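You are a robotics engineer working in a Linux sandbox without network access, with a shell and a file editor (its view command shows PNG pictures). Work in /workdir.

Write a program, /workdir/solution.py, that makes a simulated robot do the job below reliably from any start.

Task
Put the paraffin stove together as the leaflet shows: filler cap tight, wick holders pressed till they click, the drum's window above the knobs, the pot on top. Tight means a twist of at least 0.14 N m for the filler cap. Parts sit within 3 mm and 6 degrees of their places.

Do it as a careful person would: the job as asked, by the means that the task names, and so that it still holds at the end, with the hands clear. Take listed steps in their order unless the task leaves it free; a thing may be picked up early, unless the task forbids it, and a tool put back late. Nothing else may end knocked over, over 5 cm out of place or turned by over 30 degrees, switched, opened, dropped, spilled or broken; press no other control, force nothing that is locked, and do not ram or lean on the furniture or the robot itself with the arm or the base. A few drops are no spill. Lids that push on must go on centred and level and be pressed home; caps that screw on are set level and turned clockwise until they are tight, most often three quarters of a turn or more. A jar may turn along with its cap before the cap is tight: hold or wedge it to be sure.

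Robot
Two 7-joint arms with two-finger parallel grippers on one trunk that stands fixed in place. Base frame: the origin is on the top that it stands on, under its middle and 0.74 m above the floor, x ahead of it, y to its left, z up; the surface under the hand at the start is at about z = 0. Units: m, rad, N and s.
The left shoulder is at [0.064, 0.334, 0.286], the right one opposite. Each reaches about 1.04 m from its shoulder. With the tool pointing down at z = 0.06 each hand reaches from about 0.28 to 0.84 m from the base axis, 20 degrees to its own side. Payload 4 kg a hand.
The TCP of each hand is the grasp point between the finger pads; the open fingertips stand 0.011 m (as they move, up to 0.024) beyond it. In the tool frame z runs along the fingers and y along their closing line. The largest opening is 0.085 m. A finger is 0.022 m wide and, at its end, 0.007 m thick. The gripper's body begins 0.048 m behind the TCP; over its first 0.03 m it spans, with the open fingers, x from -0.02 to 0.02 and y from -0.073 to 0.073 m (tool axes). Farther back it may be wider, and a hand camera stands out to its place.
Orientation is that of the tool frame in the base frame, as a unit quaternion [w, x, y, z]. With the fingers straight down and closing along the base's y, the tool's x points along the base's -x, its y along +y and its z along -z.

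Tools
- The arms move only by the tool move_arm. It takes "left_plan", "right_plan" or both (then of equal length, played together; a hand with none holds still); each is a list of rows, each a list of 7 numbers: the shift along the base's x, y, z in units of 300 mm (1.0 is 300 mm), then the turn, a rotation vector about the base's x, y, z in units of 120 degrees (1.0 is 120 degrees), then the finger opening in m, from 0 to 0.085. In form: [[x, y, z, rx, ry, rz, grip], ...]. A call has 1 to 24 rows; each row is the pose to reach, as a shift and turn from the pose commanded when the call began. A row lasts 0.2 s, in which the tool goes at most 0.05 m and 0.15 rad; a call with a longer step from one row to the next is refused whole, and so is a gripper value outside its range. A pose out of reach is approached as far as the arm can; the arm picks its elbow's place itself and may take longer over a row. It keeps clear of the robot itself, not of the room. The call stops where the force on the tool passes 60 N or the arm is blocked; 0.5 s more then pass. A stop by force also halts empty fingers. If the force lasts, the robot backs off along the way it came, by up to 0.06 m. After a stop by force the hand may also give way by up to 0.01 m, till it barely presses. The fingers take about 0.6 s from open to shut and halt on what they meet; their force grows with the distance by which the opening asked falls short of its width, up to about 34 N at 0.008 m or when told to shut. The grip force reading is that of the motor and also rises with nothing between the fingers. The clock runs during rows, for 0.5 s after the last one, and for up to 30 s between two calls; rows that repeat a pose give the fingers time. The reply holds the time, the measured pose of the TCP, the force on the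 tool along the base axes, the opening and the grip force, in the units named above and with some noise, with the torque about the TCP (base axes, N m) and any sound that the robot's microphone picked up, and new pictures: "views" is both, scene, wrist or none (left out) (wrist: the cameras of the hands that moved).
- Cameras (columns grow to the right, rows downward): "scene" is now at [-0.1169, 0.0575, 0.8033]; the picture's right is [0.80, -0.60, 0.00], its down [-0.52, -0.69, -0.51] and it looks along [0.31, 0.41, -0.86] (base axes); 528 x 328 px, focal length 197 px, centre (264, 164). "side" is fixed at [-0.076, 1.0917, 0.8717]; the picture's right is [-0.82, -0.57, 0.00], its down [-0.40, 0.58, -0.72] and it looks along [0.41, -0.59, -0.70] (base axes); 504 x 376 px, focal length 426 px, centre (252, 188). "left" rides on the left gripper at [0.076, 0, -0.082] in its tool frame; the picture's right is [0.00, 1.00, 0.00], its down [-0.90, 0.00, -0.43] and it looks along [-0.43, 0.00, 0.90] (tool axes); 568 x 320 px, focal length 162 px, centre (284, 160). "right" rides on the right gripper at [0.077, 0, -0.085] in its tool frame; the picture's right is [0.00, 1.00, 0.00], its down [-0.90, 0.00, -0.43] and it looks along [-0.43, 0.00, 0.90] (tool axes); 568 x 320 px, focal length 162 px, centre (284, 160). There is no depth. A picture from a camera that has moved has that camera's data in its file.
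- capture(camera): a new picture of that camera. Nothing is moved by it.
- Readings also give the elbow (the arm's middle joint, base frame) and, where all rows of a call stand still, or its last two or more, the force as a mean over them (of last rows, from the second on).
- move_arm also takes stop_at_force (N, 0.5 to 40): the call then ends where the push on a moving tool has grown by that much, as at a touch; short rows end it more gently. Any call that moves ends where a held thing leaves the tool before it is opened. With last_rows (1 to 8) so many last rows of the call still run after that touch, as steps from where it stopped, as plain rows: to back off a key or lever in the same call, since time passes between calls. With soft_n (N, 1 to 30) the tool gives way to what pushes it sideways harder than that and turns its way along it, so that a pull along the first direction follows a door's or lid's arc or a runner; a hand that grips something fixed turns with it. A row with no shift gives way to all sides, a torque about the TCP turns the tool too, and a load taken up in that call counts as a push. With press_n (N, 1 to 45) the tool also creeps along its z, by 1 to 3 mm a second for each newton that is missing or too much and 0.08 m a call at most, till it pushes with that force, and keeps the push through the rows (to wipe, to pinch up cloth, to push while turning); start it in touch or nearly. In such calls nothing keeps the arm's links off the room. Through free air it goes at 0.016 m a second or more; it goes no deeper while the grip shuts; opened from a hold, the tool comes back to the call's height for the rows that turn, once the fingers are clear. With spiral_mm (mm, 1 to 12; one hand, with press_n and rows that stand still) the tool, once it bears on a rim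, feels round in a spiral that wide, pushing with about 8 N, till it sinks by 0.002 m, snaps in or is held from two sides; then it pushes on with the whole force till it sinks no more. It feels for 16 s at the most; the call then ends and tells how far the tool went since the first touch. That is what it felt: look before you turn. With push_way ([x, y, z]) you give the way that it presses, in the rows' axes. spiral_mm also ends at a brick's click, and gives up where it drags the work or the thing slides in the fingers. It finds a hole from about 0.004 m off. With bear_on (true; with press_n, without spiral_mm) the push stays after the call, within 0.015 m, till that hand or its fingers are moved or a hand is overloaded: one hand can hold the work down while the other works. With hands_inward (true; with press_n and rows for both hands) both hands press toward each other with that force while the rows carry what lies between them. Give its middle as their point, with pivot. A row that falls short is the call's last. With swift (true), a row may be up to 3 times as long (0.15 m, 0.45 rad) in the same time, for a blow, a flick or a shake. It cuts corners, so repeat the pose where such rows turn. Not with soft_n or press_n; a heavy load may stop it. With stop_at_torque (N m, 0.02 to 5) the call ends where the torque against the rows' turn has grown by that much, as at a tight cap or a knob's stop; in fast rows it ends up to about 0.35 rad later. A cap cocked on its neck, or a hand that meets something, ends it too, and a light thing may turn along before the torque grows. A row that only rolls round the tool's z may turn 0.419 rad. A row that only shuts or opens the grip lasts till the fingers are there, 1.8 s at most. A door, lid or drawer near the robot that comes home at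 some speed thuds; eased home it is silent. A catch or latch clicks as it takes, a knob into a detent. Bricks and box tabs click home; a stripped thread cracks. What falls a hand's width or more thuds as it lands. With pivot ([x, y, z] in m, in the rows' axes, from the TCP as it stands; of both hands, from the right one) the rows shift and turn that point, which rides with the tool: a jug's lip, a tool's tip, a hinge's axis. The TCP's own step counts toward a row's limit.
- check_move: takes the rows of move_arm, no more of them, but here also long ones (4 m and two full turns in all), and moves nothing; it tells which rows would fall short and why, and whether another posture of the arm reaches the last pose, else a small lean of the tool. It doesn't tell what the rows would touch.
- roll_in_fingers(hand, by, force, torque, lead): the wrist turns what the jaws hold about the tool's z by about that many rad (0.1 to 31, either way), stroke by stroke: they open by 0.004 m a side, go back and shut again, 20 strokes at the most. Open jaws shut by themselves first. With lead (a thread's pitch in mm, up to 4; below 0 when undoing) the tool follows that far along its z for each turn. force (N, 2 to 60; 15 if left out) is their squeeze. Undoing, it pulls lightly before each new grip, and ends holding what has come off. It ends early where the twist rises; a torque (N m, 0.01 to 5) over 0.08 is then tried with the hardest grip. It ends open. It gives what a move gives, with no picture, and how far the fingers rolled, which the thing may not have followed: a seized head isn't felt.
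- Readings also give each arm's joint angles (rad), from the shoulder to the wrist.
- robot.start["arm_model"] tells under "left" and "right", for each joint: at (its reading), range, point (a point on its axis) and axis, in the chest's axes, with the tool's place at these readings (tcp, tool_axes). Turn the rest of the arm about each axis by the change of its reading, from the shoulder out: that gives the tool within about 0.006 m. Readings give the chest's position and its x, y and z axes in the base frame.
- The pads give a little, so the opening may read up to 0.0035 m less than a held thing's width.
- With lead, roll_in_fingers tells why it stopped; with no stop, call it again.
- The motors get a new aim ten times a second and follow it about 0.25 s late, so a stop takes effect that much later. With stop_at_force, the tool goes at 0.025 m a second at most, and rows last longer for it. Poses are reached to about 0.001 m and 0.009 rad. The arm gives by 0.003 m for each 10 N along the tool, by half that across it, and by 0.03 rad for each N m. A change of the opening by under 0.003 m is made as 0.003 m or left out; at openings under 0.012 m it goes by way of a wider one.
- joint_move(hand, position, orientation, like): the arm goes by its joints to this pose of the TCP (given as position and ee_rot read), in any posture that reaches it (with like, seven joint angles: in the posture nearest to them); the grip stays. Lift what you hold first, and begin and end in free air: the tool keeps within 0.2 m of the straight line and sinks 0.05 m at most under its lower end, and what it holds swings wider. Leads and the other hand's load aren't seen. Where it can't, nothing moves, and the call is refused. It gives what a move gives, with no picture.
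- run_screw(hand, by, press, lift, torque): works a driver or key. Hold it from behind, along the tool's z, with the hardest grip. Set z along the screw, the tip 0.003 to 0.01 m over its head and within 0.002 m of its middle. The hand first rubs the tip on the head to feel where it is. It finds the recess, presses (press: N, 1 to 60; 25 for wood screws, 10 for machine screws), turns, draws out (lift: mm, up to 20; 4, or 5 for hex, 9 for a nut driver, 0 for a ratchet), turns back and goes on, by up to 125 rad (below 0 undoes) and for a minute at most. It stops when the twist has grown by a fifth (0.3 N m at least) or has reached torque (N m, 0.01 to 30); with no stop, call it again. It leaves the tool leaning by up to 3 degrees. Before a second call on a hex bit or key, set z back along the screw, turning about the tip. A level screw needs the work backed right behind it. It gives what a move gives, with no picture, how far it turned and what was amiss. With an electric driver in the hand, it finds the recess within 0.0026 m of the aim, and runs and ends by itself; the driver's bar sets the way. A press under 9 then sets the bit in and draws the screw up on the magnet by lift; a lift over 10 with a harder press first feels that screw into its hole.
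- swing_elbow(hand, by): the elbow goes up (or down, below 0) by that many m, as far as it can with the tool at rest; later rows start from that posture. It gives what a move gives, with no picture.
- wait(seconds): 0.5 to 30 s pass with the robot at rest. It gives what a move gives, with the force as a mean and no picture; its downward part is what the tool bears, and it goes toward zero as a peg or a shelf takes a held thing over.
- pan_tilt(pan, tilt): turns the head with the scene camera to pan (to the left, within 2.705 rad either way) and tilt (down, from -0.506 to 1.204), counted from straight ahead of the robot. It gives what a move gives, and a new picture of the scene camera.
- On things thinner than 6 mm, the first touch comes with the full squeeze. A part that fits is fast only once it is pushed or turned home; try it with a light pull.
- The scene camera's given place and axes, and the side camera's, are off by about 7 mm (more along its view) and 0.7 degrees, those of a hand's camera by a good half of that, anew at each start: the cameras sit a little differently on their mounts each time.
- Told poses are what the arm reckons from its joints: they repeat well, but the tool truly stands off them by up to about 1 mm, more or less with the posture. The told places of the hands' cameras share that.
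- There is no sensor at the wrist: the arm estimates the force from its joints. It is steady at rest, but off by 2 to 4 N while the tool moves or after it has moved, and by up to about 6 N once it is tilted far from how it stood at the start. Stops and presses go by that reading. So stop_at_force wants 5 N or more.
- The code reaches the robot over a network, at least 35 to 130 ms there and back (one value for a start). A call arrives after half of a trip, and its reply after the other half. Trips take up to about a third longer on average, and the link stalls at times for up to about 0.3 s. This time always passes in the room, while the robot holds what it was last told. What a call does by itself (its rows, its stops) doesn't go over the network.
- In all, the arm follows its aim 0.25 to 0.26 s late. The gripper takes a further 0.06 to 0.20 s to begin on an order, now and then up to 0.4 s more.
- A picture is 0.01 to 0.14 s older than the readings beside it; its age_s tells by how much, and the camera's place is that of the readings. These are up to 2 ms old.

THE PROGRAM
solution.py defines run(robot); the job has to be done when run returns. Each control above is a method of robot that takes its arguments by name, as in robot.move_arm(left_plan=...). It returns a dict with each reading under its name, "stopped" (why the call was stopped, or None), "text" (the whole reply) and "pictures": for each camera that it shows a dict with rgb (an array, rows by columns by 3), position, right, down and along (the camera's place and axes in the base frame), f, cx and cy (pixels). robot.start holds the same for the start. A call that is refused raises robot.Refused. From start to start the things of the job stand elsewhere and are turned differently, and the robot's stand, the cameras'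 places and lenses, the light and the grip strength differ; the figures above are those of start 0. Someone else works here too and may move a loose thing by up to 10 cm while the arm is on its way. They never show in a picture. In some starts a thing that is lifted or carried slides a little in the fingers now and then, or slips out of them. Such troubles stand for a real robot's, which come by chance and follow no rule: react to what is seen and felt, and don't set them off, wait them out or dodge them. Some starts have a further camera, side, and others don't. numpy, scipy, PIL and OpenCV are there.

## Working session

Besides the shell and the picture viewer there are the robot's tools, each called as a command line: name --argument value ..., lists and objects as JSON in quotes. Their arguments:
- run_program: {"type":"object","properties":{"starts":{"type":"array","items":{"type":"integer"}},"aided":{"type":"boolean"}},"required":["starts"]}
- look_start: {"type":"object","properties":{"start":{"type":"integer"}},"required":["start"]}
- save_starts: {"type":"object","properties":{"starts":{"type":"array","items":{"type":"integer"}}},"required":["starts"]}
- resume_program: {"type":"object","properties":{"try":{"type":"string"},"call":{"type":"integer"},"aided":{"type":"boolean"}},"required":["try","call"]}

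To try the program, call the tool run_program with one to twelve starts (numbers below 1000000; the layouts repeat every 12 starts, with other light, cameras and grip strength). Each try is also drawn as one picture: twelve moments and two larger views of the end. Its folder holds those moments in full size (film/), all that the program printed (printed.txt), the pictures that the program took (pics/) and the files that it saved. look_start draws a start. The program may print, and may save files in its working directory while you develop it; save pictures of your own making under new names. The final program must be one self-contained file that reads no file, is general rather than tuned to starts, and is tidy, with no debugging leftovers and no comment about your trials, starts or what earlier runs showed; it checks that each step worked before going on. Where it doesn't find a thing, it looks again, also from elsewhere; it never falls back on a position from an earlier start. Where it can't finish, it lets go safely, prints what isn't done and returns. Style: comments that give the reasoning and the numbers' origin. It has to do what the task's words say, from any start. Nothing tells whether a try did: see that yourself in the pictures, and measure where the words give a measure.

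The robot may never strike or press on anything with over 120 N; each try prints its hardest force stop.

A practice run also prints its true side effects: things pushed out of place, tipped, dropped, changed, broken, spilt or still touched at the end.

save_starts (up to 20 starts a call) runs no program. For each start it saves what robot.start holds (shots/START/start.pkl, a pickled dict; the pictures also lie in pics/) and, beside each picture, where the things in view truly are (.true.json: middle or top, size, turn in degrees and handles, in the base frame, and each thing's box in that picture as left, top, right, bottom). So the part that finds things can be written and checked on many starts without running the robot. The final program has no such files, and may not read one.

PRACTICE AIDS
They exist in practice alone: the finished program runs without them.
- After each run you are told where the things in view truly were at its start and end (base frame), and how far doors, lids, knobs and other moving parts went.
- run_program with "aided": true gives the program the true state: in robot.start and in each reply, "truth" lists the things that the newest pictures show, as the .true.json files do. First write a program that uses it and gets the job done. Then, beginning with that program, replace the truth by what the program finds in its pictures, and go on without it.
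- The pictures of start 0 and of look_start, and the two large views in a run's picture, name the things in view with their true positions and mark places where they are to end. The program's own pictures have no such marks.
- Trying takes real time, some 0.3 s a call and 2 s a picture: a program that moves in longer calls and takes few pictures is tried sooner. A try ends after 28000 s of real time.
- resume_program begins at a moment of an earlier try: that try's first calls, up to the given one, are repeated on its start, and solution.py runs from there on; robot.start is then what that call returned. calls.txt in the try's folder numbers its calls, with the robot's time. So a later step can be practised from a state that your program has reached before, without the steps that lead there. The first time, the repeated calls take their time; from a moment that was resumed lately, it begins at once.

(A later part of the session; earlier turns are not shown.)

```bash
cd /workdir && cat src/b_arm.py
```

```text
# ---------------------------------------------------------------- arms

UPPER_ARM, FOREARM, HAND = 0.421, 0.3145, 0.3095      # from robot.start["arm_model"]
OPEN = 0.085        # the fingers' largest opening
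HOVER = 0.065       # so far over its grasp the fingers are clear of any part
ROW_SHIFT, ROW_TURN = 0.04, 0.12        # four fifths of what move_arm allows a row
YAWS = rad(np.arange(0, 360, 10))


def facing(yaw, lean):
    """The tool pointing down, camera toward -x, leant about its closing line, then turned.

    A lean below zero lifts the camera over what the fingers hold.
    """
    return upright((0, 0, 0), yaw) @ pose(turn=(0, np.pi - lean, 0))


def raised(T, height):
    T = np.array(T)
    T[..., 2, 3] += height
    return T


def turned_by(axes, *angles):
    """Rotation matrices for arrays of angles about the moving axes."""
    matrices = Rotation.from_euler(axes, np.reshape(angles, (len(axes), -1)).T).as_matrix()
    return matrices.reshape(np.shape(angles[0]) + (3, 3))


def eased(length):
    """Shares of a way of so many full rows, with a soft start and end so that a load is not jerked."""
    n = int(np.ceil(length))
    steps = np.array([0.35, 0.7] + [1.0] * (n - 2) + [0.7, 0.35] if length > 0.6 else [1.0])
    return np.cumsum(steps) / steps.sum()


def line(a, b, step=ROW_SHIFT):
    """Poses on the straight way from a to b, a row apart."""
    shift, turn = b[:3, 3] - a[:3, 3], turn_of(b @ inv(a))
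    return [pose(a[:3, 3] + t * shift, t * turn) @ pose(turn=turn_of(a))
            for t in eased(max(norm(shift) / step, norm(turn) / ROW_TURN))]


def hand_points(gap):
    """Points over the fingers, the palm, the camera and the wrist, in the tool frame."""
    camera = [((0.035, -0.03, -0.125), (0.105, 0.03, -0.066))]      # a box round its told place
    points = []
    for low, high in np.vstack([finger_boxes(gap), camera]):
        box = grid(*[np.linspace(a, b, 2 + int((b - a) / 0.018)) for a, b in zip(low, high)])
        points.append(box[((box == low) | (box == high))[:, :2].any(1) | (box[:, 2] == high[2])])
    ring = 0.047 * radial(np.arange(10) * np.pi / 5)
    return np.vstack(points + [ring - z * UP for z in np.linspace(0.13, HAND + 0.04, 7)])


def body_points(thing):
    """Points round a thing's foot, middle and top, in its own frame."""
    ring = thing.shape.radius * radial(np.arange(16) * np.pi / 8)
    return np.vstack([k * ring + z * thing.shape.height * UP for k, z in ((0.5, 0), (1, 0), (1, 0.5), (1, 1))])


class Hand:
    """One arm: its readings, its camera's mount, a model of its reach and its moves."""

    def __init__(self, robot, name):
        start = robot.start
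        self.robot, self.name = robot, name
        self.side = 1 if name == "right" else -1
        self.mirror = np.where(np.arange(7) % 2, 1, self.side)      # the left arm's odd joints count the other way
        self.shoulder = np.add(start["arm_model"][name]["point"][1], start["chest position"])
        self.read(start)
        self.mount = inv(self.pose) @ told_pose(start["pictures"][name])
        self.calibrated = False
        self.order, self.held = OPEN, None      # the opening last asked for; the thing in the fingers
        self.parking = self.easy(-self.side * rad(60), 0.45)        # out to its own side

    def easy(self, azimuth, reach):
        """A tool pose so far from the shoulder, over everything on the table and with the wrist untwisted."""
        return pose(self.shoulder * [1, 1, 0] + reach * radial(azimuth) + 0.36 * UP) @ facing(azimuth + np.pi, 0)

    def read(self, reply):
        w, x, y, z = reply[self.name + "_ee_rot"]
        self.pose = pose(reply[self.name + "_position"], Rotation.from_quat([x, y, z, w]).as_rotvec())
        self.gap, self.torque = reply[self.name + "_finger_gap"], reply[self.name + "_ft_torque"][2]
        self.joints, self.elbow = np.array(reply[self.name + "_joint angles"]), reply[self.name + "_elbow"]
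        self.reply = reply

    def call(self, tool, **arguments):
        try:
            return getattr(self.robot, tool)(**arguments)
        except self.robot.Refused as refusal:
            raise Trouble(f"{tool} was refused: {refusal}") from refusal

    def view(self):
        return View(self.call("capture", camera=self.name)["pictures"][self.name], self)

    def posture(self, T):
        """The elbow, the wrist and the joint angles for tool poses, with the elbow as high as it goes."""
        wrist = T[..., :3, 3] - HAND * T[..., :3, 2]
        v = wrist - self.shoulder
        reach, azimuth = norm(v, axis=-1), np.arctan2(v[..., 1], v[..., 0])
        stoop = np.arccos(v[..., 2] / reach) - np.arccos(
            np.clip((UPPER_ARM ** 2 + reach ** 2 - FOREARM ** 2) / (2 * UPPER_ARM * reach), -1, 1))
        upper = UPPER_ARM * turned_by("ZY", azimuth, stoop)[..., 2]
        dip = np.arctan2(((v - upper) * radial(azimuth)).sum(-1), (v - upper)[..., 2])
        R = np.swapaxes(turned_by("ZY", azimuth, dip), -1, -2) @ T[..., :3, :3]     # the tool on the forearm
        roll, twist = np.arctan2(R[..., 1, 2], R[..., 0, 2]), np.arctan2(R[..., 2, 1], R[..., 2, 0])
        bend = np.arccos(np.clip(R[..., 2, 2], -1, 1))
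        joints = [azimuth, stoop, 0 * stoop, (dip - stoop) % (2 * np.pi), -roll, bend, twist]
        return self.shoulder + upper, wrist, np.stack(joints, -1) * self.mirror

    def forward(self, joints):
        """The tool poses for joint angles of that posture."""
        azimuth, stoop, _, flex, roll, bend, twist = (joints * self.mirror).T
        upper, forearm = turned_by("ZY", azimuth, stoop), turned_by("ZY", azimuth, stoop + flex)
        T = np.tile(np.eye(4), (len(joints), 1, 1))
        T[:, :3, :3] = forearm @ turned_by("ZYZ", -roll, bend, np.pi - twist)
        T[:, :3, 3] = self.shoulder + UPPER_ARM * upper[..., 2] + FOREARM * forearm[..., 2] + HAND * T[:, :3, 2]
        return T

    def sweep(self, a, b, hump):
        """Poses from a to b at an even rate in all joints, which keeps in their ranges; `hump` raises the middle."""
        ends = self.posture(np.array([a, b]))[2]
        ends[0, 6] = self.side * self.twist() + wrap(ends[0, 6] - self.side * self.twist())

        def poses(t):
            return raised(self.forward(ends[0] + t[:, None] * (ends[1] - ends[0])), hump * np.sin(np.pi * t))

        t = np.linspace(0, 1, 41)
        fine = poses(t)
        turns = Rotation.from_matrix((fine[1:] @ inv(fine[:-1]))[:, :3, :3]).magnitude()
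        shifts = norm(np.diff(fine[:, :3, 3], axis=0), axis=1)
        rows = np.r_[0, np.cumsum(np.maximum(shifts / ROW_SHIFT, turns / ROW_TURN))]
        return poses(np.interp(eased(rows[-1]) * rows[-1], rows, t))

    def twist(self, T=None):
        """The wrist's twist, 0 with the camera outward, for tool poses; or now, as the last joint stands."""
        if T is not None:
            return self.side * self.posture(T)[2][..., 6]
        joint = self.side * self.joints[6]
        return joint + wrap(self.twist(self.pose) - joint)

    def strain(self, T):
        """How near tool poses come to the arm's limits: 0 at ease, about 9 at the last usable pose.

        By the joints' ranges the wrist can be 0.244 to 0.735 m from the shoulder, bend by 2.04
        and twist by 3.05 rad.  If it gets straight, or bends far to the side, it may flip over.
        With the first joint at 1.76 rad it has to squeeze past the mast.
        """
        _, wrist, joints = self.posture(T)
        reach, (roll, bend, twist) = norm(wrist - self.shoulder, axis=-1), joints[..., 4:].T
        excess = [(reach - 0.69) / 0.01, (0.285 - reach) / 0.01, (bend - 1.65) / 0.1, (0.3 - bend) / 0.08,
                  (np.abs(roll) - 1.0) / 0.17, (np.abs(twist) - 2.0) / 0.25, (joints[..., 0] - 1.52) / 0.1]
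        return (np.maximum(excess, 0) ** 2).sum(0) + 0.05 * twist ** 2

    def raise_elbow(self):
        """Rows let the elbow drift aside; near the shoulder that would wind the first joint up to its end."""
        if self.posture(self.pose)[0][2] - self.elbow[2] > 0.005:
            before = self.joints  #DEV
            self.read(self.call("swing_elbow", hand=self.name, by=0.4))
            log("swing", np.round(before, 1), np.round(self.joints, 1), np.round(self.posture(self.pose)[2], 1), quiet=True)  #DEV

    def wound_up(self):
        """Whether the joints are so far off the planned posture that they will not come back by themselves."""
        return np.abs(wrap(self.joints - self.posture(self.pose)[2])).max() > 1.4

    def unwind(self):
        """Rises, and goes by the joints to the planned posture at the parking place, or just higher up."""
        log("UNWIND", np.round(self.joints, 1), np.round(self.posture(self.pose)[2], 1))  #DEV
        self.rise(np.clip(0.4 - self.pose[2, 3], 0, 0.25))
        for goal in (self.parking, raised(self.pose, 0.05)):
            x, y, z, w = Rotation.from_matrix(goal[:3, :3]).as_quat()
            if self.wound_up() and self.pose[2, 3] > 0.2:       # the tool may sink by 0.05 m on that way
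                with suppress(Trouble):
                    self.read(self.call("joint_move", hand=self.name, position=goal[:3, 3].tolist(),
                                        orientation=[w, x, y, z], like=self.posture(goal)[2].tolist()))
        log("  now", np.round(self.joints, 1), np.round(self.posture(self.pose)[2], 1))  #DEV

    def rows(self, poses):
        """The rows of move_arm for poses: it counts from the present pose, in units of 0.3 m and 120 degrees."""
        return [[*((T[:3, 3] - self.pose[:3, 3]) / 0.3).tolist(),
                 *(turn_of(T @ inv(self.pose)) / rad(120)).tolist(), float(self.order)] for T in poses]

    def reaches(self, T):
        reply = self.call("check_move", **{self.name + "_plan": self.rows([T])})
        return self.name + " hand would fall short" not in reply

    def move(self, poses, gap=None, rest=1, **options):
        """Goes through the poses, in calls of up to 24 rows; returns why it was stopped, if it was.

        The last pose is repeated `rest` times, as the arm follows late.  Fingers that have shut
        to half their load's width have lost it.
        """
        self.order = self.order if gap is None else gap
        poses = list(poses)
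        while poses:
            turns = np.cumsum([norm(turn_of(b @ inv(a))) for a, b in zip([self.pose] + poses, poses)])
            n = max(1, min(24 - rest, int(np.sum(turns < 2.2))))      # in longer turns the elbow drifts too far
            chunk, poses = poses[:n], poses[n:]
            self.read(self.call("move_arm", **{self.name + "_plan": self.rows(chunk + chunk[-1:] * rest)}, **options))
            log_move(self, chunk[-1], options)  #DEV
            if self.held and self.gap < 0.5 * GRIPS[self.held.kind].width:
                part, self.held = self.held, None
                part.attach(None)
                part.pose = upright(part.place * [1, 1, 0], yaw_of(part.pose))
                raise Trouble(f"the {part.kind} slipped out of the fingers")
            if self.reply["stopped"] or poses and norm(self.pose[:3, 3] - chunk[-1][:3, 3]) > 0.008:
                return self.reply["stopped"] or "the arm fell short"
            if poses:
                self.raise_elbow()
        return None

    def grip(self, gap):
        self.move([self.pose], gap, rest=0)

    def rise(self, height=HOVER, step=ROW_SHIFT):
        self.move(line(self.pose, raised(self.pose, height), step))

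    def shift(self, goal):
        """Goes straight to a pose.  A second go takes out what friction, or a press before, left over."""
        self.move(line(self.pose, goal))
        if 0.0007 < norm(self.pose[:3, 3] - goal[:3, 3]) < 0.02:
            self.move([goal])
        if norm(self.pose[:3, 3] - goal[:3, 3]) > 0.008:
            raise Trouble(f"the {self.name} hand did not get where it was sent")

    def lower(self, goal):
        """Goes gently toward a pose till it touches; returns the height left.

        The force reading wanders by up to 6 N in motion, so a touch is 12 N.
        """
        self.move(line(self.pose, goal, 0.005), stop_at_force=12)
        return self.pose[2, 3] - goal[2, 3]


# ---------------------------------------------------------------- planning

class Room:
    """The things, what else stands on the table, and what poses and ways cost among them."""

    CELL, CORNER, SIZE = 0.01, np.array([-0.5, -1.2, 0.0]), (181, 241, 41)     # a map of all that the arms reach
    TALLEST = 0.30      # what is not seen to be free counts as a little taller than the leaflet

    def __init__(self, hands):
        self.hands, self.things, self.failures = hands, [], []
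        self.heights = np.full(self.SIZE[:2], self.TALLEST)
        self.cells = grid(*map(np.arange, self.SIZE[:2]), [0]).reshape(*self.SIZE[:2], 3) * self.CELL + self.CORNER
        self.carve([])

    def carve(self, views):
        """Lowers the height map wherever a picture shows table or tray behind it."""
        for view in views:
            ground = np.maximum(view.colour("table"), view.colour("tray"))
            ground = cv2.morphologyEx(ground, cv2.MORPH_CLOSE, np.ones((3, 3)))
            # Small patches are drawings on the leaflet; the erosion allows for the camera's error.
            _, labels, stats, _ = cv2.connectedComponentsWithStats(cv2.erode(ground, np.ones((5, 5))).astype(np.uint8))
            ground = ((labels > 0) & (stats[labels, cv2.CC_STAT_AREA] > 2500)).astype(np.float32)
            for z in np.arange(0, self.TALLEST, 0.02):
                free = sample(ground, view.project(self.cells + z * UP)) > 0.5
                self.heights[free] = np.minimum(self.heights[free], z)
        for thing in self.things:       # these have their own models, and will move
            if thing.parent is None:
                at_foot = apply(inv(thing.pose), self.cells + (thing.place[2] + 0.004) * UP)
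                self.heights[(thing.shape.distance(at_foot) < 0.05) | (norm(at_foot, axis=-1) < 0.07)] = 0
        solid = np.arange(self.SIZE[2]) * self.CELL < self.heights[..., None] - 0.015
        self.gaps = distance_transform_edt(~solid).astype(np.float32) * self.CELL - self.CELL

    def posts(self, hand, parked):
        """What this hand must keep off of the robot, as (end, end, radius): mast, shoulders and the other arm."""
        posts = [(np.zeros(3), 0.9 * UP, 0.04)]
        for h in self.hands:
            posts.append((h.shoulder * [1, 1, 0], h.shoulder, 0.055))
            if h is not hand:
                T = h.parking if parked else h.pose
                elbow, wrist = h.posture(T)[:2]
                posts += [(h.shoulder, elbow, 0.06), (elbow, wrist, 0.08), (wrist, T[:3, 3], 0.12)]
        return posts

    def clearance(self, hand, poses, own, skip=None, parked=True):
        """For each tool pose, the least distance of its points `own` from anything but `skip`."""
        points = np.einsum("nij,pj->npi", poses[:, :3, :3], own) + poses[:, None, :3, 3]
        index = np.clip(np.round((points - self.CORNER) / self.CELL).astype(int), 0, np.array(self.SIZE) - 1)
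        gaps = np.minimum(self.gaps[index[..., 0], index[..., 1], index[..., 2]], points[..., 2] - 0.002)
        for thing in self.things:
            if thing is not skip and not isinstance(thing.parent, Hand):
                local = apply(inv(thing.pose), points)
                near = norm(local - thing.shape.height / 2 * UP, axis=-1) < thing.shape.radius + 0.08
                gaps[near] = np.minimum(gaps[near], thing.shape.distance(local[near]))
        elbow, wrist = hand.posture(poses)[:2]
        forearm = elbow[:, None] + np.linspace(0, 1, 5)[:, None] * (wrist - elbow)[:, None]
        least = gaps.min(1)
        for a, b, radius in self.posts(hand, parked):
            for some, girth in ((points[:, ::2], 0.0), (forearm, 0.045)):
                t = np.clip((some - a) @ (b - a) / ((b - a) @ (b - a)), 0, 1)
                least = np.minimum(least, norm(some - a - t[..., None] * (b - a), axis=-1).min(1) - radius - girth)
        return least

    def cost(self, hand, poses, gap, lift=0.0, want=0.012, skip=None):
        """What tool poses cost that are reached from `lift` above; over about 12 they are no good.

        That is the arm's strain, and up to 12 more as the clearance shrinks from `want` to nothing.
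        """
        flat = poses.reshape(-1, 4, 4)
        cost = np.maximum(hand.strain(flat), hand.strain(raised(flat, lift)))
        for name, T in self.failures:       # what failed is tried again only for want of anything else
            alike = (norm(flat[:, :2, 3] - T[:2, 3], axis=1) < 0.03) & (norm(flat - T, axis=(1, 2)) < 0.5)
            cost += 4 * alike * (name == hand.name)
        usable = cost < 25
        if usable.any():
            gaps = np.min([self.clearance(hand, raised(flat[usable], z), hand_points(gap), skip) for z in {0, lift}], 0)
            cost[usable] += (3.5 * np.maximum(1 - gaps / want, 0)) ** 2 + 30 * (gaps < 0)
        return np.where(usable, cost, cost + 100).reshape(poses.shape[:-2])

    def way(self, hand, start, goal, own, needed):
        """The cost and the poses of a way up, across and down, as low as is safe.

        It costs 50 if the points `own` come nearer to anything than is `needed`.
        """
        ends, best = np.array([start, goal]), None
        for cruise in (0, 0.15, 0.175, 0.20, 0.24, 0.28, 0.32, 0.36, 0.41):
            first, last = (raised(T, max(cruise - T[2, 3], 0)) for T in ends)
            climb = first[2, 3] - start[2, 3] + last[2, 3] - goal[2, 3]
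            for hump in (0, 0.05, 0.12):
                cost = 6 * climb + 14 * hump
                if cruise and not climb or best and best[0] < cost:
                    continue
                poses = np.vstack([[first], hand.sweep(first, last, hump)[:-1], [last]])
                cost += max(hand.strain(poses).max() - hand.strain(ends).max(), 0)
                least = self.clearance(hand, poses, own, parked=False).min()
                cost += (3.5 * max(1 - least / 0.03, 0)) ** 2 + 50 * (least < needed)
                # A long way had better pass over drum and pot (0.116 m), wherever someone may have put them.
                lowest = (poses[:, 2, :3] @ own.T + poses[:, 2, 3:]).min()
                cost += 2 * (norm((start - goal)[:2, 3]) > 0.12 and lowest < 0.125)
                if best is None or cost < best[0]:
                    legs = [line(a, b) if norm(a - b) > 1e-6 else [] for a, b in ((start, first), (last, goal))]
                    best = cost, legs[0] + list(poses[1:]) + legs[1]
                    info = cruise, hump, round(float(least), 3), round(float(hand.strain(poses).max()), 1), len(best[1])  #DEV
        log("route", hand.name, round(float(best[0]), 1), info, quiet=best[0] < 4)  #DEV
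        return best

    def route(self, hand, goal, gap):
        """Poses to the goal.  Where the wrist would swing into the mast, it goes round by an easy pose."""
        own = hand_points(gap)
        if hand.held:
            own = np.vstack([own, apply(hand.held.local, body_points(hand.held))])
        # Where the hand stands close to something already, it only must not get closer.
        needed = min(0.003, self.clearance(hand, hand.pose[None], own, parked=False)[0] - 0.002)
        cost, poses = self.way(hand, hand.pose, goal, own, needed)
        for via in (hand.easy(azimuth, reach) for reach in (0.25, 0.4) for azimuth in rad([0, -45, 45])):
            if cost > 20 and hand.strain(via) < 4:
                there, on = self.way(hand, hand.pose, via, own, needed), self.way(hand, via, goal, own, needed)
                if there[0] + on[0] < cost:
                    cost, poses = there[0] + on[0], there[1] + on[1]
        if cost > 50:
            self.failures.append((hand.name, goal))
            raise Trouble(f"there is no free way for the {hand.name} hand")
        return poses

    def go(self, hand, goal, gap=None):
        """Takes the hand to a pose in free air, and leaves the arm in the planned posture."""
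        hand.raise_elbow()
        for _ in range(2):
            if hand.wound_up():
                hand.unwind()
            stopped = hand.move(self.route(hand, goal, gap or hand.gap), gap)
            hand.raise_elbow()
            if not hand.wound_up():
                break
        if stopped or norm(hand.pose[:3, 3] - goal[:3, 3]) > 0.01 or norm(turn_of(hand.pose @ inv(goal))) > 0.08:
            self.failures.append((hand.name, goal))
            raise Trouble(f"the {hand.name} hand did not get where it was sent ({stopped or 'it fell short'})")

    def lookout(self, hand, target, distance, way=-UP, twist=None):
        """The cost (over 100: none will do) and the tool pose from which the camera best sees a target.

        It is to look along `way`, with the wrist near that `twist`, or else near its present one.
        """
        poses = np.array([facing(yaw, lean) for lean in rad(np.arange(-50, 41, 10)) for yaw in YAWS])
        # The target is to lie 19 degrees above the picture's middle, clear of the fingers.
        ray = poses[:, :3, :3] @ hand.mount[:3, :3] @ [0, -0.33, 0.944]
        poses[:, :3, 3] = target - distance * ray - poses[:, :3, :3] @ hand.mount[:3, 3]
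        cost = self.cost(hand, poses, OPEN, want=0.035)
        cost += 100 * (cost > 8) + (np.arccos(np.clip(ray @ way, -1, 1)) / 0.3) ** 2
        turned = hand.twist(poses) - (hand.twist() if twist is None else twist)
        cost += (0.1 if twist is None else 1.0) * turned ** 2
        return cost.min(), poses[cost.argmin()]
```

```bash
cd /workdir && sed -n 330,760p solution.py | sed -n 1,420p
```

```text
# ---------------------------------------------------------------- pictures

# Least and most red/green, blue/green and green.  Ratios ignore light and
# shade; the bounds leave room for a colour cast of about 6 %.
MATERIALS = {
    "table": ((0.68, 0.72, 35), (0.92, 0.97, 256)),
    "tray": ((0.98, 0.64, 35), (1.2, 0.88, 256)),
    "teal": ((0.0, 0.7, 25), (0.66, 1.2, 256)),
    "brass": ((0.9, 0.0, 20), (2.5, 0.62, 257)),
    "grey": ((0.84, 0.87, 20), (1.08, 1.2, 257)),
    "dark": ((0.8, 0.87, 10), (1.1, 1.25, 140)),
}


def told_pose(picture):
    """The camera's pose as a picture tells it: x to the right, y down, z along the view."""
    T = np.eye(4)
    T[:3] = np.array([picture[k] for k in ("right", "down", "along", "position")]).T
    T[:3, :3] = Rotation.from_matrix(T[:3, :3]).as_matrix()
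    return T


def sample(image, pixels):
    """The image's values at pixel positions of any array shape; zero outside."""
    flat = pixels.reshape(-1, 2).astype(np.float32)
    padded = np.resize(flat, (-(-len(flat) // 1024) or 1, 1024, 2))     # remap takes no very long rows
    values = cv2.remap(image, padded, None, cv2.INTER_LINEAR)
    return values.reshape((-1,) + image.shape[2:])[:len(flat)].reshape(pixels.shape[:-1] + image.shape[2:])


class View:
    """One picture.  That of a hand's camera takes its pose from the tool and the mount."""

    def __init__(self, picture, hand=None):
        self.rgb = cv2.GaussianBlur(np.asarray(picture["rgb"], np.float32), (0, 0), 0.5)
        self.f, self.centre = picture["f"], np.array([picture["cx"], picture["cy"]]) - 0.5
        self.hand, self.base = hand, told_pose(picture) if hand is None else hand.pose
        self.open = np.zeros(self.rgb.shape[:2], np.float32)      # 1 where the room shows
        self.open[4:-4, 4:-4] = 1
        self.masks = {}
        if hand is not None:
            margin = 0.002 if hand.calibrated else 0.012       # how far off the camera's mount may be
            for low, high in finger_boxes(hand.gap):
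                corners = grid(*np.array([low - margin, high + margin]).T)
                depth = apply(inv(hand.mount), corners)[:, 2]
                corners[:, 2] += np.maximum(0.008 - depth, 0) / hand.mount[2, 2]      # keeps them ahead of the lens
                outline = cv2.convexHull(self.project(apply(self.base, corners)).astype(np.int32))
                cv2.fillConvexPoly(self.open, outline, 0)

    @property
    def pose(self):
        return self.base if self.hand is None else self.base @ self.hand.mount

    @property
    def eye(self):
        return self.pose[:3, 3]

    def project(self, points):
        seen = apply(inv(self.pose), points)
        pixels = seen[..., :2] / np.maximum(seen[..., 2:], 0.005) * self.f + self.centre
        return np.where(seen[..., 2:] > 0.005, pixels, -1e4)

    def shows(self, points, things):
        """Which points lie in the picture, behind neither the fingers nor one of the things."""
        seen = sample(self.open, self.project(points)) > 0.99
        for thing in things:
            back = inv(thing.pose)
            seen[seen] = ~thing.shape.hides(apply(back, points[seen]), apply(back, self.eye))
        return seen

    def colour(self, material):
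        """1 where the picture has that material's colour."""
        if material not in self.masks:
            r, g, b = cv2.GaussianBlur(self.rgb, (0, 0), 0.6).transpose(2, 0, 1) + 1
            low, high = MATERIALS[material]
            self.masks[material] = cv2.inRange(np.dstack([r / g, b / g, g]), low, high) / np.float32(255) * self.open
        return self.masks[material]


class Edges:
    """The edge points of some things that a view should show, in the base frame, `spacing` pixels apart."""

    def __init__(self, view, group, things, spacing=2.0):
        rows = []
        for thing in group:
            T = thing.pose
            eye = apply(inv(T), view.eye)
            e = thing.shape.edges(eye, spacing * norm(eye - thing.shape.height * UP) / view.f)
            rows.append(np.hstack([apply(T, e[:, :3]), e[:, 3:6] @ T[:3, :3].T, e[:, 6:9] @ T[:3, :3].T, e[:, 9:]]))
        rows = np.vstack(rows)
        rows = rows[view.shows(rows[:, :3], things)]
        self.view, self.points, self.contrast = view, rows[:, :3], rows[:, 9:]
        self.pixels = view.project(self.points)
        self.along = unit(view.project(self.points + 1e-4 * rows[:, 3:6]) - self.pixels)
        across = self.along[:, ::-1] * [1, -1]
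        outward = view.project(self.points + 1e-4 * rows[:, 6:9]) - self.pixels
        self.across = across * np.sign((outward * across).sum(1, keepdims=True) + 1e-12)

    def strength(self, step):
        """A colour step (inside less outside; edge points first) in the sense expected."""
        contrast = self.contrast.reshape((len(step),) + (1,) * (step.ndim - 2) + (3,))
        return np.where(contrast.any(-1), (step * contrast).sum(-1), norm(step, axis=-1))

    def score(self, motions):
        """For each motion of the things, how many points then lie on a fitting edge; 30 grey levels count in full."""
        moved = np.einsum("mij,nj->nmi", motions[:, :3, :3], self.points) + motions[:, :3, 3]
        pixels = self.view.project(moved)
        across, along = (sample(self.view.rgb, pixels - d[:, None]) - sample(self.view.rgb, pixels + d[:, None])
                         for d in (self.across, self.along))
        fits = np.clip((self.strength(across) - norm(along, axis=-1)) / 30, 0, 1)
        return (fits * sample(self.view.open, pixels)).sum(0)

    def match(self, reach):
        """For each point, how many pixels outward the picture's edge lies, and how strong it is."""
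        t = span(reach + 1, 0.5)
        line = self.pixels[:, None] + self.across[:, None] * t[:, None]
        profile = sum(sample(self.view.rgb, line + k * self.along[:, None]) for k in (-1, 0, 1)) / 3
        g, t = self.strength(profile[:, :-2] - profile[:, 2:]), t[2:-2]
        a, b, c = g[:, :-2], g[:, 1:-1], g[:, 2:]
        rank = np.where((b >= a) & (b > c), b * np.exp(-(t / reach) ** 2), 0)
        best = np.arange(len(g)), rank.argmax(1)
        a, b, c = a[best], b[best], c[best]     # a parabola through these puts the peak between the samples
        return t[best[1]] + 0.25 * (a - c) / np.minimum(a - 2 * b + c, -1e-6), np.where(rank[best] > 0, b, 0)


def riders(thing, things):
    """The thing and what rides on it, but for the burners once the drum keeps them in the dark."""
    group = [t for t in things if t.parent is thing]
    dark = ("wick holder", "flame cap") if any(t.kind == "drum" for t in group) else ()
    return [thing] + [t for t in group if t.kind not in dark]


def search(thing, things, views, moves, frame=None):
    """Applies the small move (shift and turn in a frame, or its own) that fits best; returns its score."""
    frame = thing.pose if frame is None else frame
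    motions = frame @ np.array([pose(m[:3], m[3:]) for m in moves]) @ inv(frame)
    score = np.zeros(len(moves))
    for view in views:
        edges = Edges(view, riders(thing, things), things, spacing=4.0)
        if len(edges.points):
            score += edges.score(motions)
    thing.pose = motions[score.argmax()] @ thing.pose
    return score.max()


def fit(thing, things, views, slack, hand=None, reaches=(3, 2, 1.5, 1.5)):
    """Moves the thing, with what rides on it, till its edges lie on those in the views.

    slack: how far it is expected to be off, as shift and turn in its own frame (0: fixed).
    With a hand, the mount of that hand's camera is fitted too, with its stated error as the slack.
    reaches: how many pixels from the model the edges are sought, round by round.
    """
    sigma = np.r_[slack, [0.008] * 3 + [0.012] * 3 if hand else [0] * 6]
    free = np.flatnonzero(sigma)
    first, mount, x = thing.pose, hand and hand.mount, np.zeros(12)

    def put(x):
        thing.pose = first @ pose(x[:3], x[3:6])
        if hand:
            hand.mount = mount @ pose(x[6:9], x[9:])

    for reach in reaches:
        found = [e for e in (Edges(v, riders(thing, things), things) for v in views) if len(e.points)]
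        if not found:
            break
        own = [apply(inv(thing.pose), e.points) for e in found]
        offset, strength = np.hstack([e.match(reach) for e in found])

        def shifts(x):
            put(x)
            return np.hstack([((e.view.project(apply(thing.pose, p)) - e.pixels) * e.across).sum(1)
                              for e, p in zip(found, own)])

        J = np.array([shifts(x + 1e-5 * np.eye(12)[i]) / 1e-5 for i in free]).T
        step = np.zeros(len(free))
        for _ in range(6):      # Gauss-Newton with Cauchy weights, so that wrong matches count little
            w = np.clip((strength - 4) / 20, 0, 1) / (1 + ((offset - J @ step) / (0.3 * reach)) ** 2)
            step = np.linalg.solve(J.T * w @ J + np.diag(sigma[free] ** -2.0),
                                   J.T * w @ offset - x[free] / sigma[free] ** 2)
        x[free] += step
        put(x)


def support(group, things, views):
    """The share of the group's visible edge points that lie on an edge; under 40 points count less.

    On an edge is within a pixel of a step of 7 grey levels, which is more than the grain makes.
    A model in its right place has about 0.6 to 0.9.
    """
    good = total = 0
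    for view in views:
        edges = Edges(view, group, things)
        if len(edges.points):
            offset, strength = edges.match(2.5)
            good, total = good + np.sum((np.abs(offset) < 0.9) & (strength > 7)), total + len(offset)
    return good / max(total, 40)


def share(material, points, things, views):
    """The share of the points in sight that have the material's colour (None if none is in sight)."""
    values = []
    for view in views:
        values += list(sample(view.colour(material), view.project(points[view.shows(points, things)])))
    return np.mean(values) if values else None


def ring_votes(thing, things, views, near, reach, cell=0.002):
    """Places within reach of `near` where the upright thing's rings show, the likeliest first.

    Each picture is laid flat at a ring's height; there, edges vote for the
    middles that they run round.
    """
    axis = span(reach + 0.08, cell)
    plane = (grid(axis, axis, [0.0]) + [near[0], near[1], thing.place[2]]).reshape(len(axis), len(axis), 3)
    rings = {}
    for rider in riders(thing, things):
        for x, y, r, z, _ in rider.shape.rings:
            centre = apply(inv(thing.pose) @ rider.pose, np.array([x, y, z]))
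            if norm(centre[:2]) < 0.004 and z > 0:
                rings.setdefault(centre[2], []).append(r)
    votes, seen = 0, 0.3
    for z, radii in rings.items():
        x, y = np.meshgrid(*[span(max(radii) + cell, cell)] * 2, indexing="ij")
        band = sum(np.maximum(1 - np.abs(np.hypot(x, y) - r) / cell, 0) / r for r in radii)
        band, angle = (band / band.sum()).astype(np.float32), 2 * np.arctan2(y, x).astype(np.float32)
        for view in views:
            pixels = view.project(plane + z * UP)
            flat, shown = sample(view.rgb, pixels), sample(view.open, pixels)
            gx, gy = cv2.Sobel(flat, -1, 0, 1), cv2.Sobel(flat, -1, 1, 0)
            xx, yy, xy = ((a * b) @ np.ones(3, np.float32) for a, b in ((gx, gx), (gy, gy), (gx, gy)))
            weight = shown / (xx + yy + 60 ** 2)       # all clear edges weigh alike, and the grain little
            votes = votes + (cv2.filter2D((xx - yy) * weight, -1, band * np.cos(angle))
                             + cv2.filter2D(2 * xy * weight, -1, band * np.sin(angle)))
            seen = seen + cv2.filter2D(shown, -1, band)
    votes = votes / seen * (norm(plane[..., :2] - near[:2], axis=-1) < reach)
    peaks = (votes == cv2.dilate(votes, np.ones((9, 9)))) & (votes > 0.12)
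    return plane[peaks][np.argsort(-votes[peaks])]


def overlaps(thing, things):
    """Whether the thing's middle lies where another thing stands."""
    middle = apply(thing.pose, thing.shape.height / 2 * UP) * [1, 1, 0]
    for other in things:
        if other is not thing and other.parent is None:
            solids = other.shape.solids
            feet = apply(other.pose, np.c_[solids[:, :2], solids[:, 4:].mean(1)]) * [1, 1, 0]
            if (norm(feet - middle, axis=1) < solids[:, 3] + 0.008).any():
                return True
    return False


def plausible(thing, things, views, least):
    """Whether the views show the thing where it is thought to be, by its edges and its colour.

    A third of the marked circle is enough, since highlights and shade take the colour from the rest.
    """
    material, r, z = MARKS.get(thing.kind, (None, 0, 0))
    points = apply(thing.pose, r * radial(np.arange(24) * np.pi / 12) + (z + 0.001) * UP)
    colour = share(material, points, things, views) if material else None
    return (colour is None or colour > 0.35) and support(riders(thing, things), things, views) > least


def read_window(drum, things, views):
    """Turns the drum's model to where its window shows as a dark patch on the wall; tells if it does.

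    If it doesn't, the window is supposed in the middle of the wall's unseen part.
    """
    angles = rad(np.arange(0, 360, 2))
    outward = radial(angles) @ drum.pose[:3, :3].T
    dark, seen = np.zeros(180), np.zeros(180)
    for view in views:
        # Each spot is compared with the bare wall above it, which has the same light.
        points = [apply(drum.pose, 0.0705 * radial(angles) + z * UP) for z in (0.084, 0.042, 0.049, 0.056)]
        wall, *greens = sample(view.rgb, view.project(np.array(points)))[..., 1] + 1
        for spots, green in zip(points[1:], greens):
            shown = view.shows(spots, things) & view.shows(points[0], things)
            shown &= (unit(view.eye - spots) * outward).sum(1) > 0.1
            dark, seen = dark + shown * np.clip((0.85 - green / wall) / 0.2, 0, 1), seen + shown
    # The panes span 34 degrees; cream wall has to show beside them.  A perfect match scores 2.
    apart = np.abs(wrap(angles[:, None] - angles))
    template = (apart < rad(15)) / 15 - ((apart > rad(23)) & (apart < rad(35))) / 12
    score = template @ ((2 * dark - seen) / np.maximum(seen, 1))
    found = score.max() > 1.2
    if not found:
        score = np.cos(apart) @ (seen == 0)
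    drum.pose = drum.pose @ upright((0, 0, 0), angles[score.argmax()] + np.pi / 2)
    if found:
        search(drum, things, views, grid(*[[0]] * 5, span(rad(10), rad(1))))
        fit(drum, things, views, [0.002, 0.002, 0, 0, 0, 0.05])
    return found


def settle(thing, things, views, turn=0.0, sink=0.0):
    """Fits a standing thing that is up to 0.01 m, and up to `turn`, off its supposed pose."""
    step = 0.9 * min(norm(v.eye - thing.place) for v in views) / views[0].f      # about a pixel
    shifts = grid(*[span(0.01, max(step, 0.001))] * 2, [0], [0], [0], [0])
    search(thing, things, views, shifts)
    if turn and thing.kind in ("tank", "grate"):
        first, options = thing.pose, []
        for yaw in span(turn, rad(20)):     # which edges show, and how they run, changes with the turn
            thing.pose = first @ upright((0, 0, 0), yaw)
            score = search(thing, things, views, grid(*[[0]] * 5, span(min(turn, rad(10.5)), rad(1.5))))
            options.append((score, thing.pose))
        thing.pose = best_of(options)[1]
        search(thing, things, views, shifts)
    fit(thing, things, views, [0.004, 0.004, sink, 0, 0, 0.03 * (thing.kind in PERIOD)])


def stand(thing, things, views):
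    """Sets a free thing on the tray's floor or on the table, whichever shows round it; tells if one does."""
    ring = thing.place * [1, 1, 0] + (thing.shape.radius + 0.01) * radial(np.arange(36) * np.pi / 18)
    tray, table = (share(m, ring, things, views) or 0 for m in ("tray", "table"))
    thing.pose = upright([*thing.place[:2], 0.0 if table > tray else TRAY_FLOOR], yaw_of(thing.pose))
    return tray + table > 0.3


def find(thing, things, views, near, reach, sink=0.0):
    """Looks for an upright thing within reach of a place.  Leaves its pose as it was if it fails.

    sink: how far its height may be off, as it is with a camera that is not calibrated yet.
    """
    before = thing.pose
    options = [(0.0, before)]
    thing.pose = upright([*before[:2, 3], 0.0 if thing.kind == "tank" else TRAY_FLOOR], yaw_of(before))
    for place in ring_votes(thing, things, views, near, reach)[:15]:
        thing.pose = upright(place, yaw_of(before))
        if overlaps(thing, things) or thing.kind != "tank" and not stand(thing, things, views):
            continue
        settle(thing, things, views, PERIOD.get(thing.kind, 0) / 2, sink)
        # Off the plain trays there are patterns, which fit up to half of any model's edges by chance.
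        least = 0.5 if thing.kind == "tank" or thing.place[2] > TRAY_FLOOR / 2 else 0.6
        if plausible(thing, things, views, least) and not overlaps(thing, things):
            options.append((support(riders(thing, things), things, views), thing.pose))
            if options[-1][0] > 0.65:       # more than one small part's outline has in common with another's
                break
    thing.pose = best_of(options)[1]
    return len(options) > 1


def follow(thing, things, views):
    """Measures a standing thing anew; tells if it still shows.

    It is sought within 2 mm, then within 0.01 m, then as far as someone may have moved it (0.1 m).
    """
    before, kept = thing.pose, support(riders(thing, things), things, views)
    fit(thing, things, views, [0.0015, 0.0015, 0, 0, 0, 0.01 * (thing.kind in PERIOD)])
    if plausible(thing, things, views, max(0.65, kept - 0.1)):
        return True
    settle(thing, things, views, rad(4))
    if plausible(thing, things, views, max(0.45, kept + 0.15)):
        return True
    thing.pose = before     # a poor view is no reason to change a good measure
    # In the hand's shadow few edges show; if it is found nowhere else, its colour has to do.
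    return (plausible(thing, things, views, 0.33) or find(thing, things, views, thing.place, 0.13)
            or thing.kind in MARKS and plausible(thing, things, views, 0.15))


def follow_held(part, things, view, pads):
    """Measures how a held part sits between the pads (a pose): it mostly stays, may slide down, and seldom turns.

    Each of these is tried in turn unless the fit is `good` already; the rarer it is, the more support
    it has to gain (`doubt`).  One picture tells distance badly, so a fit that has the part rise is not believed.
    """
    kept = part.pose
    options = [(support([part], things, [view]) + 0.12, kept)]
    slides = grid([0], [0], np.arange(-0.02, -0.001, 0.0005), [0], [0], [0])
    turns = grid(span(0.003, 0.0015), [0], np.arange(0, 0.013, 0.0015), [0], span(0.3, 0.05), [0])
    for moves, frame, sink, doubt, good in ((np.zeros((1, 6)), kept, 0, 0, 1), (slides, kept, 0.002, 0.03, 0.8),
                                            (turns, pads, 0.002, 0.15, 0.65)):
        if best_of(options)[0] < good:
            part.pose = kept
            search(part, things, [view], moves, frame)
            fit(part, things, [view], [0.002, 0.002, sink, 0.06, 0.06, 0.02 * (part.kind in PERIOD)])
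            if part.place[2] < kept[2, 3] + 0.001:
                options.append((support([part], things, [view]) - doubt, part.pose))
    part.pose = best_of(options)[1]


def colour_peaks(material, height, size, views, count):
    """The middles of the largest patches of a material, of about that size, on a level plane."""
    x, y = np.arange(-0.3, 1.2, 0.01), np.arange(-1.1, 1.1, 0.01)       # all that the arms reach
    plane = grid(x, y, [height]).reshape(len(x), len(y), 3)
    hits = sum(sample(v.colour(material), v.project(plane)) for v in views)
    seen = sum(sample(v.open, v.project(plane)) for v in views)
    cover = cv2.GaussianBlur(hits / (seen + 0.5), (0, 0), size / 0.03)
    peaks = (cover == cv2.dilate(cover, np.ones((25, 25)))) & (cover > 0.1)
    return plane[peaks][np.argsort(-cover[peaks])][:count]


# ---------------------------------------------------------------- arms

UPPER_ARM, FOREARM, HAND = 0.421, 0.3145, 0.3095      # from robot.start["arm_model"]
OPEN = 0.085        # the fingers' largest opening
HOVER = 0.065       # so far over its grasp the fingers are clear of any part
ROW_SHIFT, ROW_TURN = 0.04, 0.12        # four fifths of what move_arm allows a row
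YAWS = rad(np.arange(0, 360, 10))


def facing(yaw, lean):
    """The tool pointing down, camera toward -x, leant about its closing line, then turned.

    A lean below zero lifts the camera over what the fingers hold.
    """
    return upright((0, 0, 0), yaw) @ pose(turn=(0, np.pi - lean, 0))


def raised(T, height):
    T = np.array(T)
    T[..., 2, 3] += height
    return T


def turned_by(axes, *angles):
    """Rotation matrices for arrays of angles about the moving axes."""
    matrices = Rotation.from_euler(axes, np.reshape(angles, (len(axes), -1)).T).as_matrix()
    return matrices.reshape(np.shape(angles[0]) + (3, 3))


def eased(length):
```

```bash
cd /workdir && cat src/d_dev.py; cat lg.sh; head -c 1500 runs/029_start79/calls.txt; ls runs/029_start79 runs/029_start83; ls runs/029_start83/pics | wc -l
```

```text
# ---------------------------------------------------------------- DEV ONLY
import pickle, time, os
DEV = dict(t=0, truth=[], n=0, ims=[], t0=time.time(), calls=0)
np.set_printoptions(suppress=True, linewidth=200, legacy="1.25")
def log(*a, quiet=False):
    s = "%6.1f c%d " % (DEV["t"], DEV["calls"]) + " ".join(map(str, a))
    open("log.txt", "a").write(("~" if quiet else " ") + s + "\n")
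class Spy:
    def __init__(s, r): s.r, s.start, s.Refused = r, r.start, r.Refused
    def __getattr__(s, name):
        def f(**k):
            DEV["calls"] += 1
            rep = getattr(s.r, name)(**k)
            DEV["t"] = rep.get("time", DEV["t"])
            open("replies.txt", "a").write("== c%d %s %s\n%s\n" % (DEV["calls"], name, {a: b for a, b in k.items() if "plan" not in a}, rep["text"]))
            if rep.get("truth"): DEV["truth"] = rep["truth"]
            if rep.get("heard"): log("HEARD", rep["heard"], quiet="press_n" in k and rep["heard"] in ("snap", ["snap"]))
            if name == "check_move" and "in reach" not in rep["text"]: log("CHECK", rep["text"][:300].replace("\n", "; "))
            return rep
        return f
def log_move(h, goal, options):
    r = h.reply; e = 1000 * (h.pose - goal)[:3, 3]
    odd = bool(r["stopped"]) and not options or (not options and norm(e) > 3)
    log("move", h.name[0], np.round(h.pose[:3, 3], 3), "err", np.round(e, 1), "F", r[h.name + "_contact_force"], "gap", h.gap, "q", np.round(h.joints, 1), "dq %.2f" % np.abs(wrap(h.joints - h.posture(h.pose)[2])).max(), options or "", (r["stopped"] or "")[:150], quiet=not odd)
def truth_error(t):
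    c = apply(t.pose, np.array([0.033, -0.0066, 0.039]) if t.kind == "tank" else t.shape.height / 2 * UP)
    L = [x for x in DEV["truth"] if x["name"].endswith(t.kind)]
    if not L: return ""
    x = min(L, key=lambda x: norm(c - x["centre"]))
    DEV["x"] = x
    return "T%s" % np.round(1000 * (c - x["centre"]), 1) + (" yaw %.1f" % np.degrees(wrap(yaw_of(t.pose) - rad(x["yaw"]), PERIOD[t.kind])) if t.kind in PERIOD else "") + (" tilt %s" % x["tilt"] if x["tilt"] else "")
def truth_size(t):
    if not truth_error(t): return 0
    c = apply(t.pose, np.array([0.033, -0.0066, 0.039]) if t.kind == "tank" else t.shape.height / 2 * UP)
    return max(1000 * norm(c - DEV["x"]["centre"]), DEV["x"]["tilt"] / 1.5)
def truth_local(t):
    return "L%s" % np.round(1000 * apply(inv(t.parent.pose), np.array(DEV["x"]["centre"])), 1) if truth_error(t) else ""
def truth_yaw(t):
    return "yaw %s z %s" % (DEV["x"]["yaw"], DEV["x"]["foot_top_z"][0]) if truth_error(t) else ""
def show(view, group, things, tag):
    DEV["n"] += 1; s = 2
    im = cv2.resize(np.clip(255 * (view.rgb / 255) ** 0.85, 0, 255).astype(np.uint8)[:, :, ::-1], None, fx=s, fy=s, interpolation=cv2.INTER_CUBIC)
    e = Edges(view, group, things, spacing=3)
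    if len(e.points):
        o, g = e.match(2.5)
        for u, a, b in zip(e.pixels, o, g):
            cv2.circle(im, tuple(np.round(((u + 0.5) * s - 0.5) * 16).astype(int)), 12, (0, 0, 255) if abs(a) < 0.9 and b > 7 else (255, 0, 255), -1, cv2.LINE_AA, 4)
    os.makedirs("o", exist_ok=True)
    name = "o/%03d_%s" % (DEV["n"], tag.replace(" ", ""))
    cv2.imwrite(name + ".jpg", im); log("pic", name, quiet=True)
    pickle.dump(dict(rgb=view.rgb.astype(np.float16), f=view.f, centre=view.centre, base=view.base, mount=view.hand.mount, open=view.open > 0.5, gap=view.hand.gap,
        things=[(t.kind, t.pose, "hand" if isinstance(t.parent, Hand) else t.parent and "tank", t in group) for t in things], truth=DEV["truth"]), open(name + ".pkl", "wb"))
def show_map(job):
    h = job.room.heights; im = cv2.applyColorMap((h / 0.3 * 255).astype(np.uint8), cv2.COLORMAP_VIRIDIS); im = cv2.resize(im, None, fx=3, fy=3, interpolation=0)
    for t in job.things:
        for x, y, _, r, _, _ in t.shape.solids:
            p = (apply(t.pose, np.array([x, y, 0])) - job.room.CORNER) / 0.01 * 3; cv2.circle(im, (int(p[1]), int(p[0])), int(r * 300), (0, 0, 255), 1)
    cv2.imwrite("map.png", im[::-1, ::-1])
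def dev_end(job):
    log("END real %.0f s, cpu %.0f s" % (time.time() - DEV["t0"], time.process_time()))
#!/bin/bash
# lg.sh run-number [grep -v pattern]
f=$(ls -d /workdir/runs/*_start$1 | tail -1)/log.txt
grep -v '^~' $f | grep -vE "${2:-XXXX}" | sed -E 's/ +/ /g; s/\[ /[/g; s/ \]/]/g; s/\[-?0\. -?0\. -?0\.\] \[-?0\. -?0\. -?0\.\]/same/' | cut -c1-170
1 5.4 s move_arm
2 6.7 s swing_elbow
3 11.0 s move_arm
4 12.8 s swing_elbow
5 14.1 s swing_elbow
6 18.9 s move_arm
7 20.5 s pan_tilt
8 22.5 s pan_tilt
9 28.6 s move_arm
10 28.7 s capture
11 33.1 s move_arm
12 34.3 s swing_elbow
13 34.4 s capture
14 36.9 s move_arm
15 38.0 s swing_elbow
16 38.1 s capture
17 44.0 s move_arm
18 45.9 s move_arm
19 46.0 s capture
20 48.8 s move_arm
21 48.9 s capture
22 52.5 s move_arm
23 52.6 s capture
24 55.6 s move_arm
25 55.7 s capture
26 63.3 s move_arm
27 64.4 s move_arm
28 64.5 s capture
29 67.6 s move_arm
30 69.3 s swing_elbow
31 69.4 s capture
32 78.0 s move_arm
33 80.3 s swing_elbow
34 80.3 s check_move
35 80.4 s capture
36 82.0 s move_arm
37 83.0 s move_arm
38 83.0 s capture
39 85.8 s move_arm
40 85.9 s capture
41 87.6 s move_arm
42 89.4 s move_arm
43 94.9 s move_arm
44 96.1 s swing_elbow
45 96.1 s capture
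46 96.3 s check_move
47 98.8 s move_arm
48 99.8 s move_arm
49 99.9 s capture
50 101.8 s move_arm
51 102.7 s move_arm
52 104.3 s move_arm
53 104.3 s capture
54 108.6 s move_arm
55 110.0 s swing_elbow
56 110.1 s check_move
57 110.1 s capture
58 111.8 s move_arm
59 111.8 s capture
60 114.7 s move_arm
61 114.7 s capture
62 115.8 s move_arm
63 116.7 s move_arm
64 117.9 s move_arm
65 121.6 s move_arm
66 122.7 s move_arm
67 126.3 s move_arm
68 126.3 s capture
69 127.4 s move_arm
70 129.4 s move_arm
71 130.4 s move_arm
72 131.4 s move_arm
73 132.3 s move_arm
74 133.3 s move_arm
75 134.2 s move_arm
76 135.8 s move_arm
77 137.6 s move_arm
78 137runs/029_start79:
calls.txt
film
film.png
pics
printed.txt
solution.py

runs/029_start83:
calls.txt
film
film.png
pics
printed.txt
solution.py
1546
```

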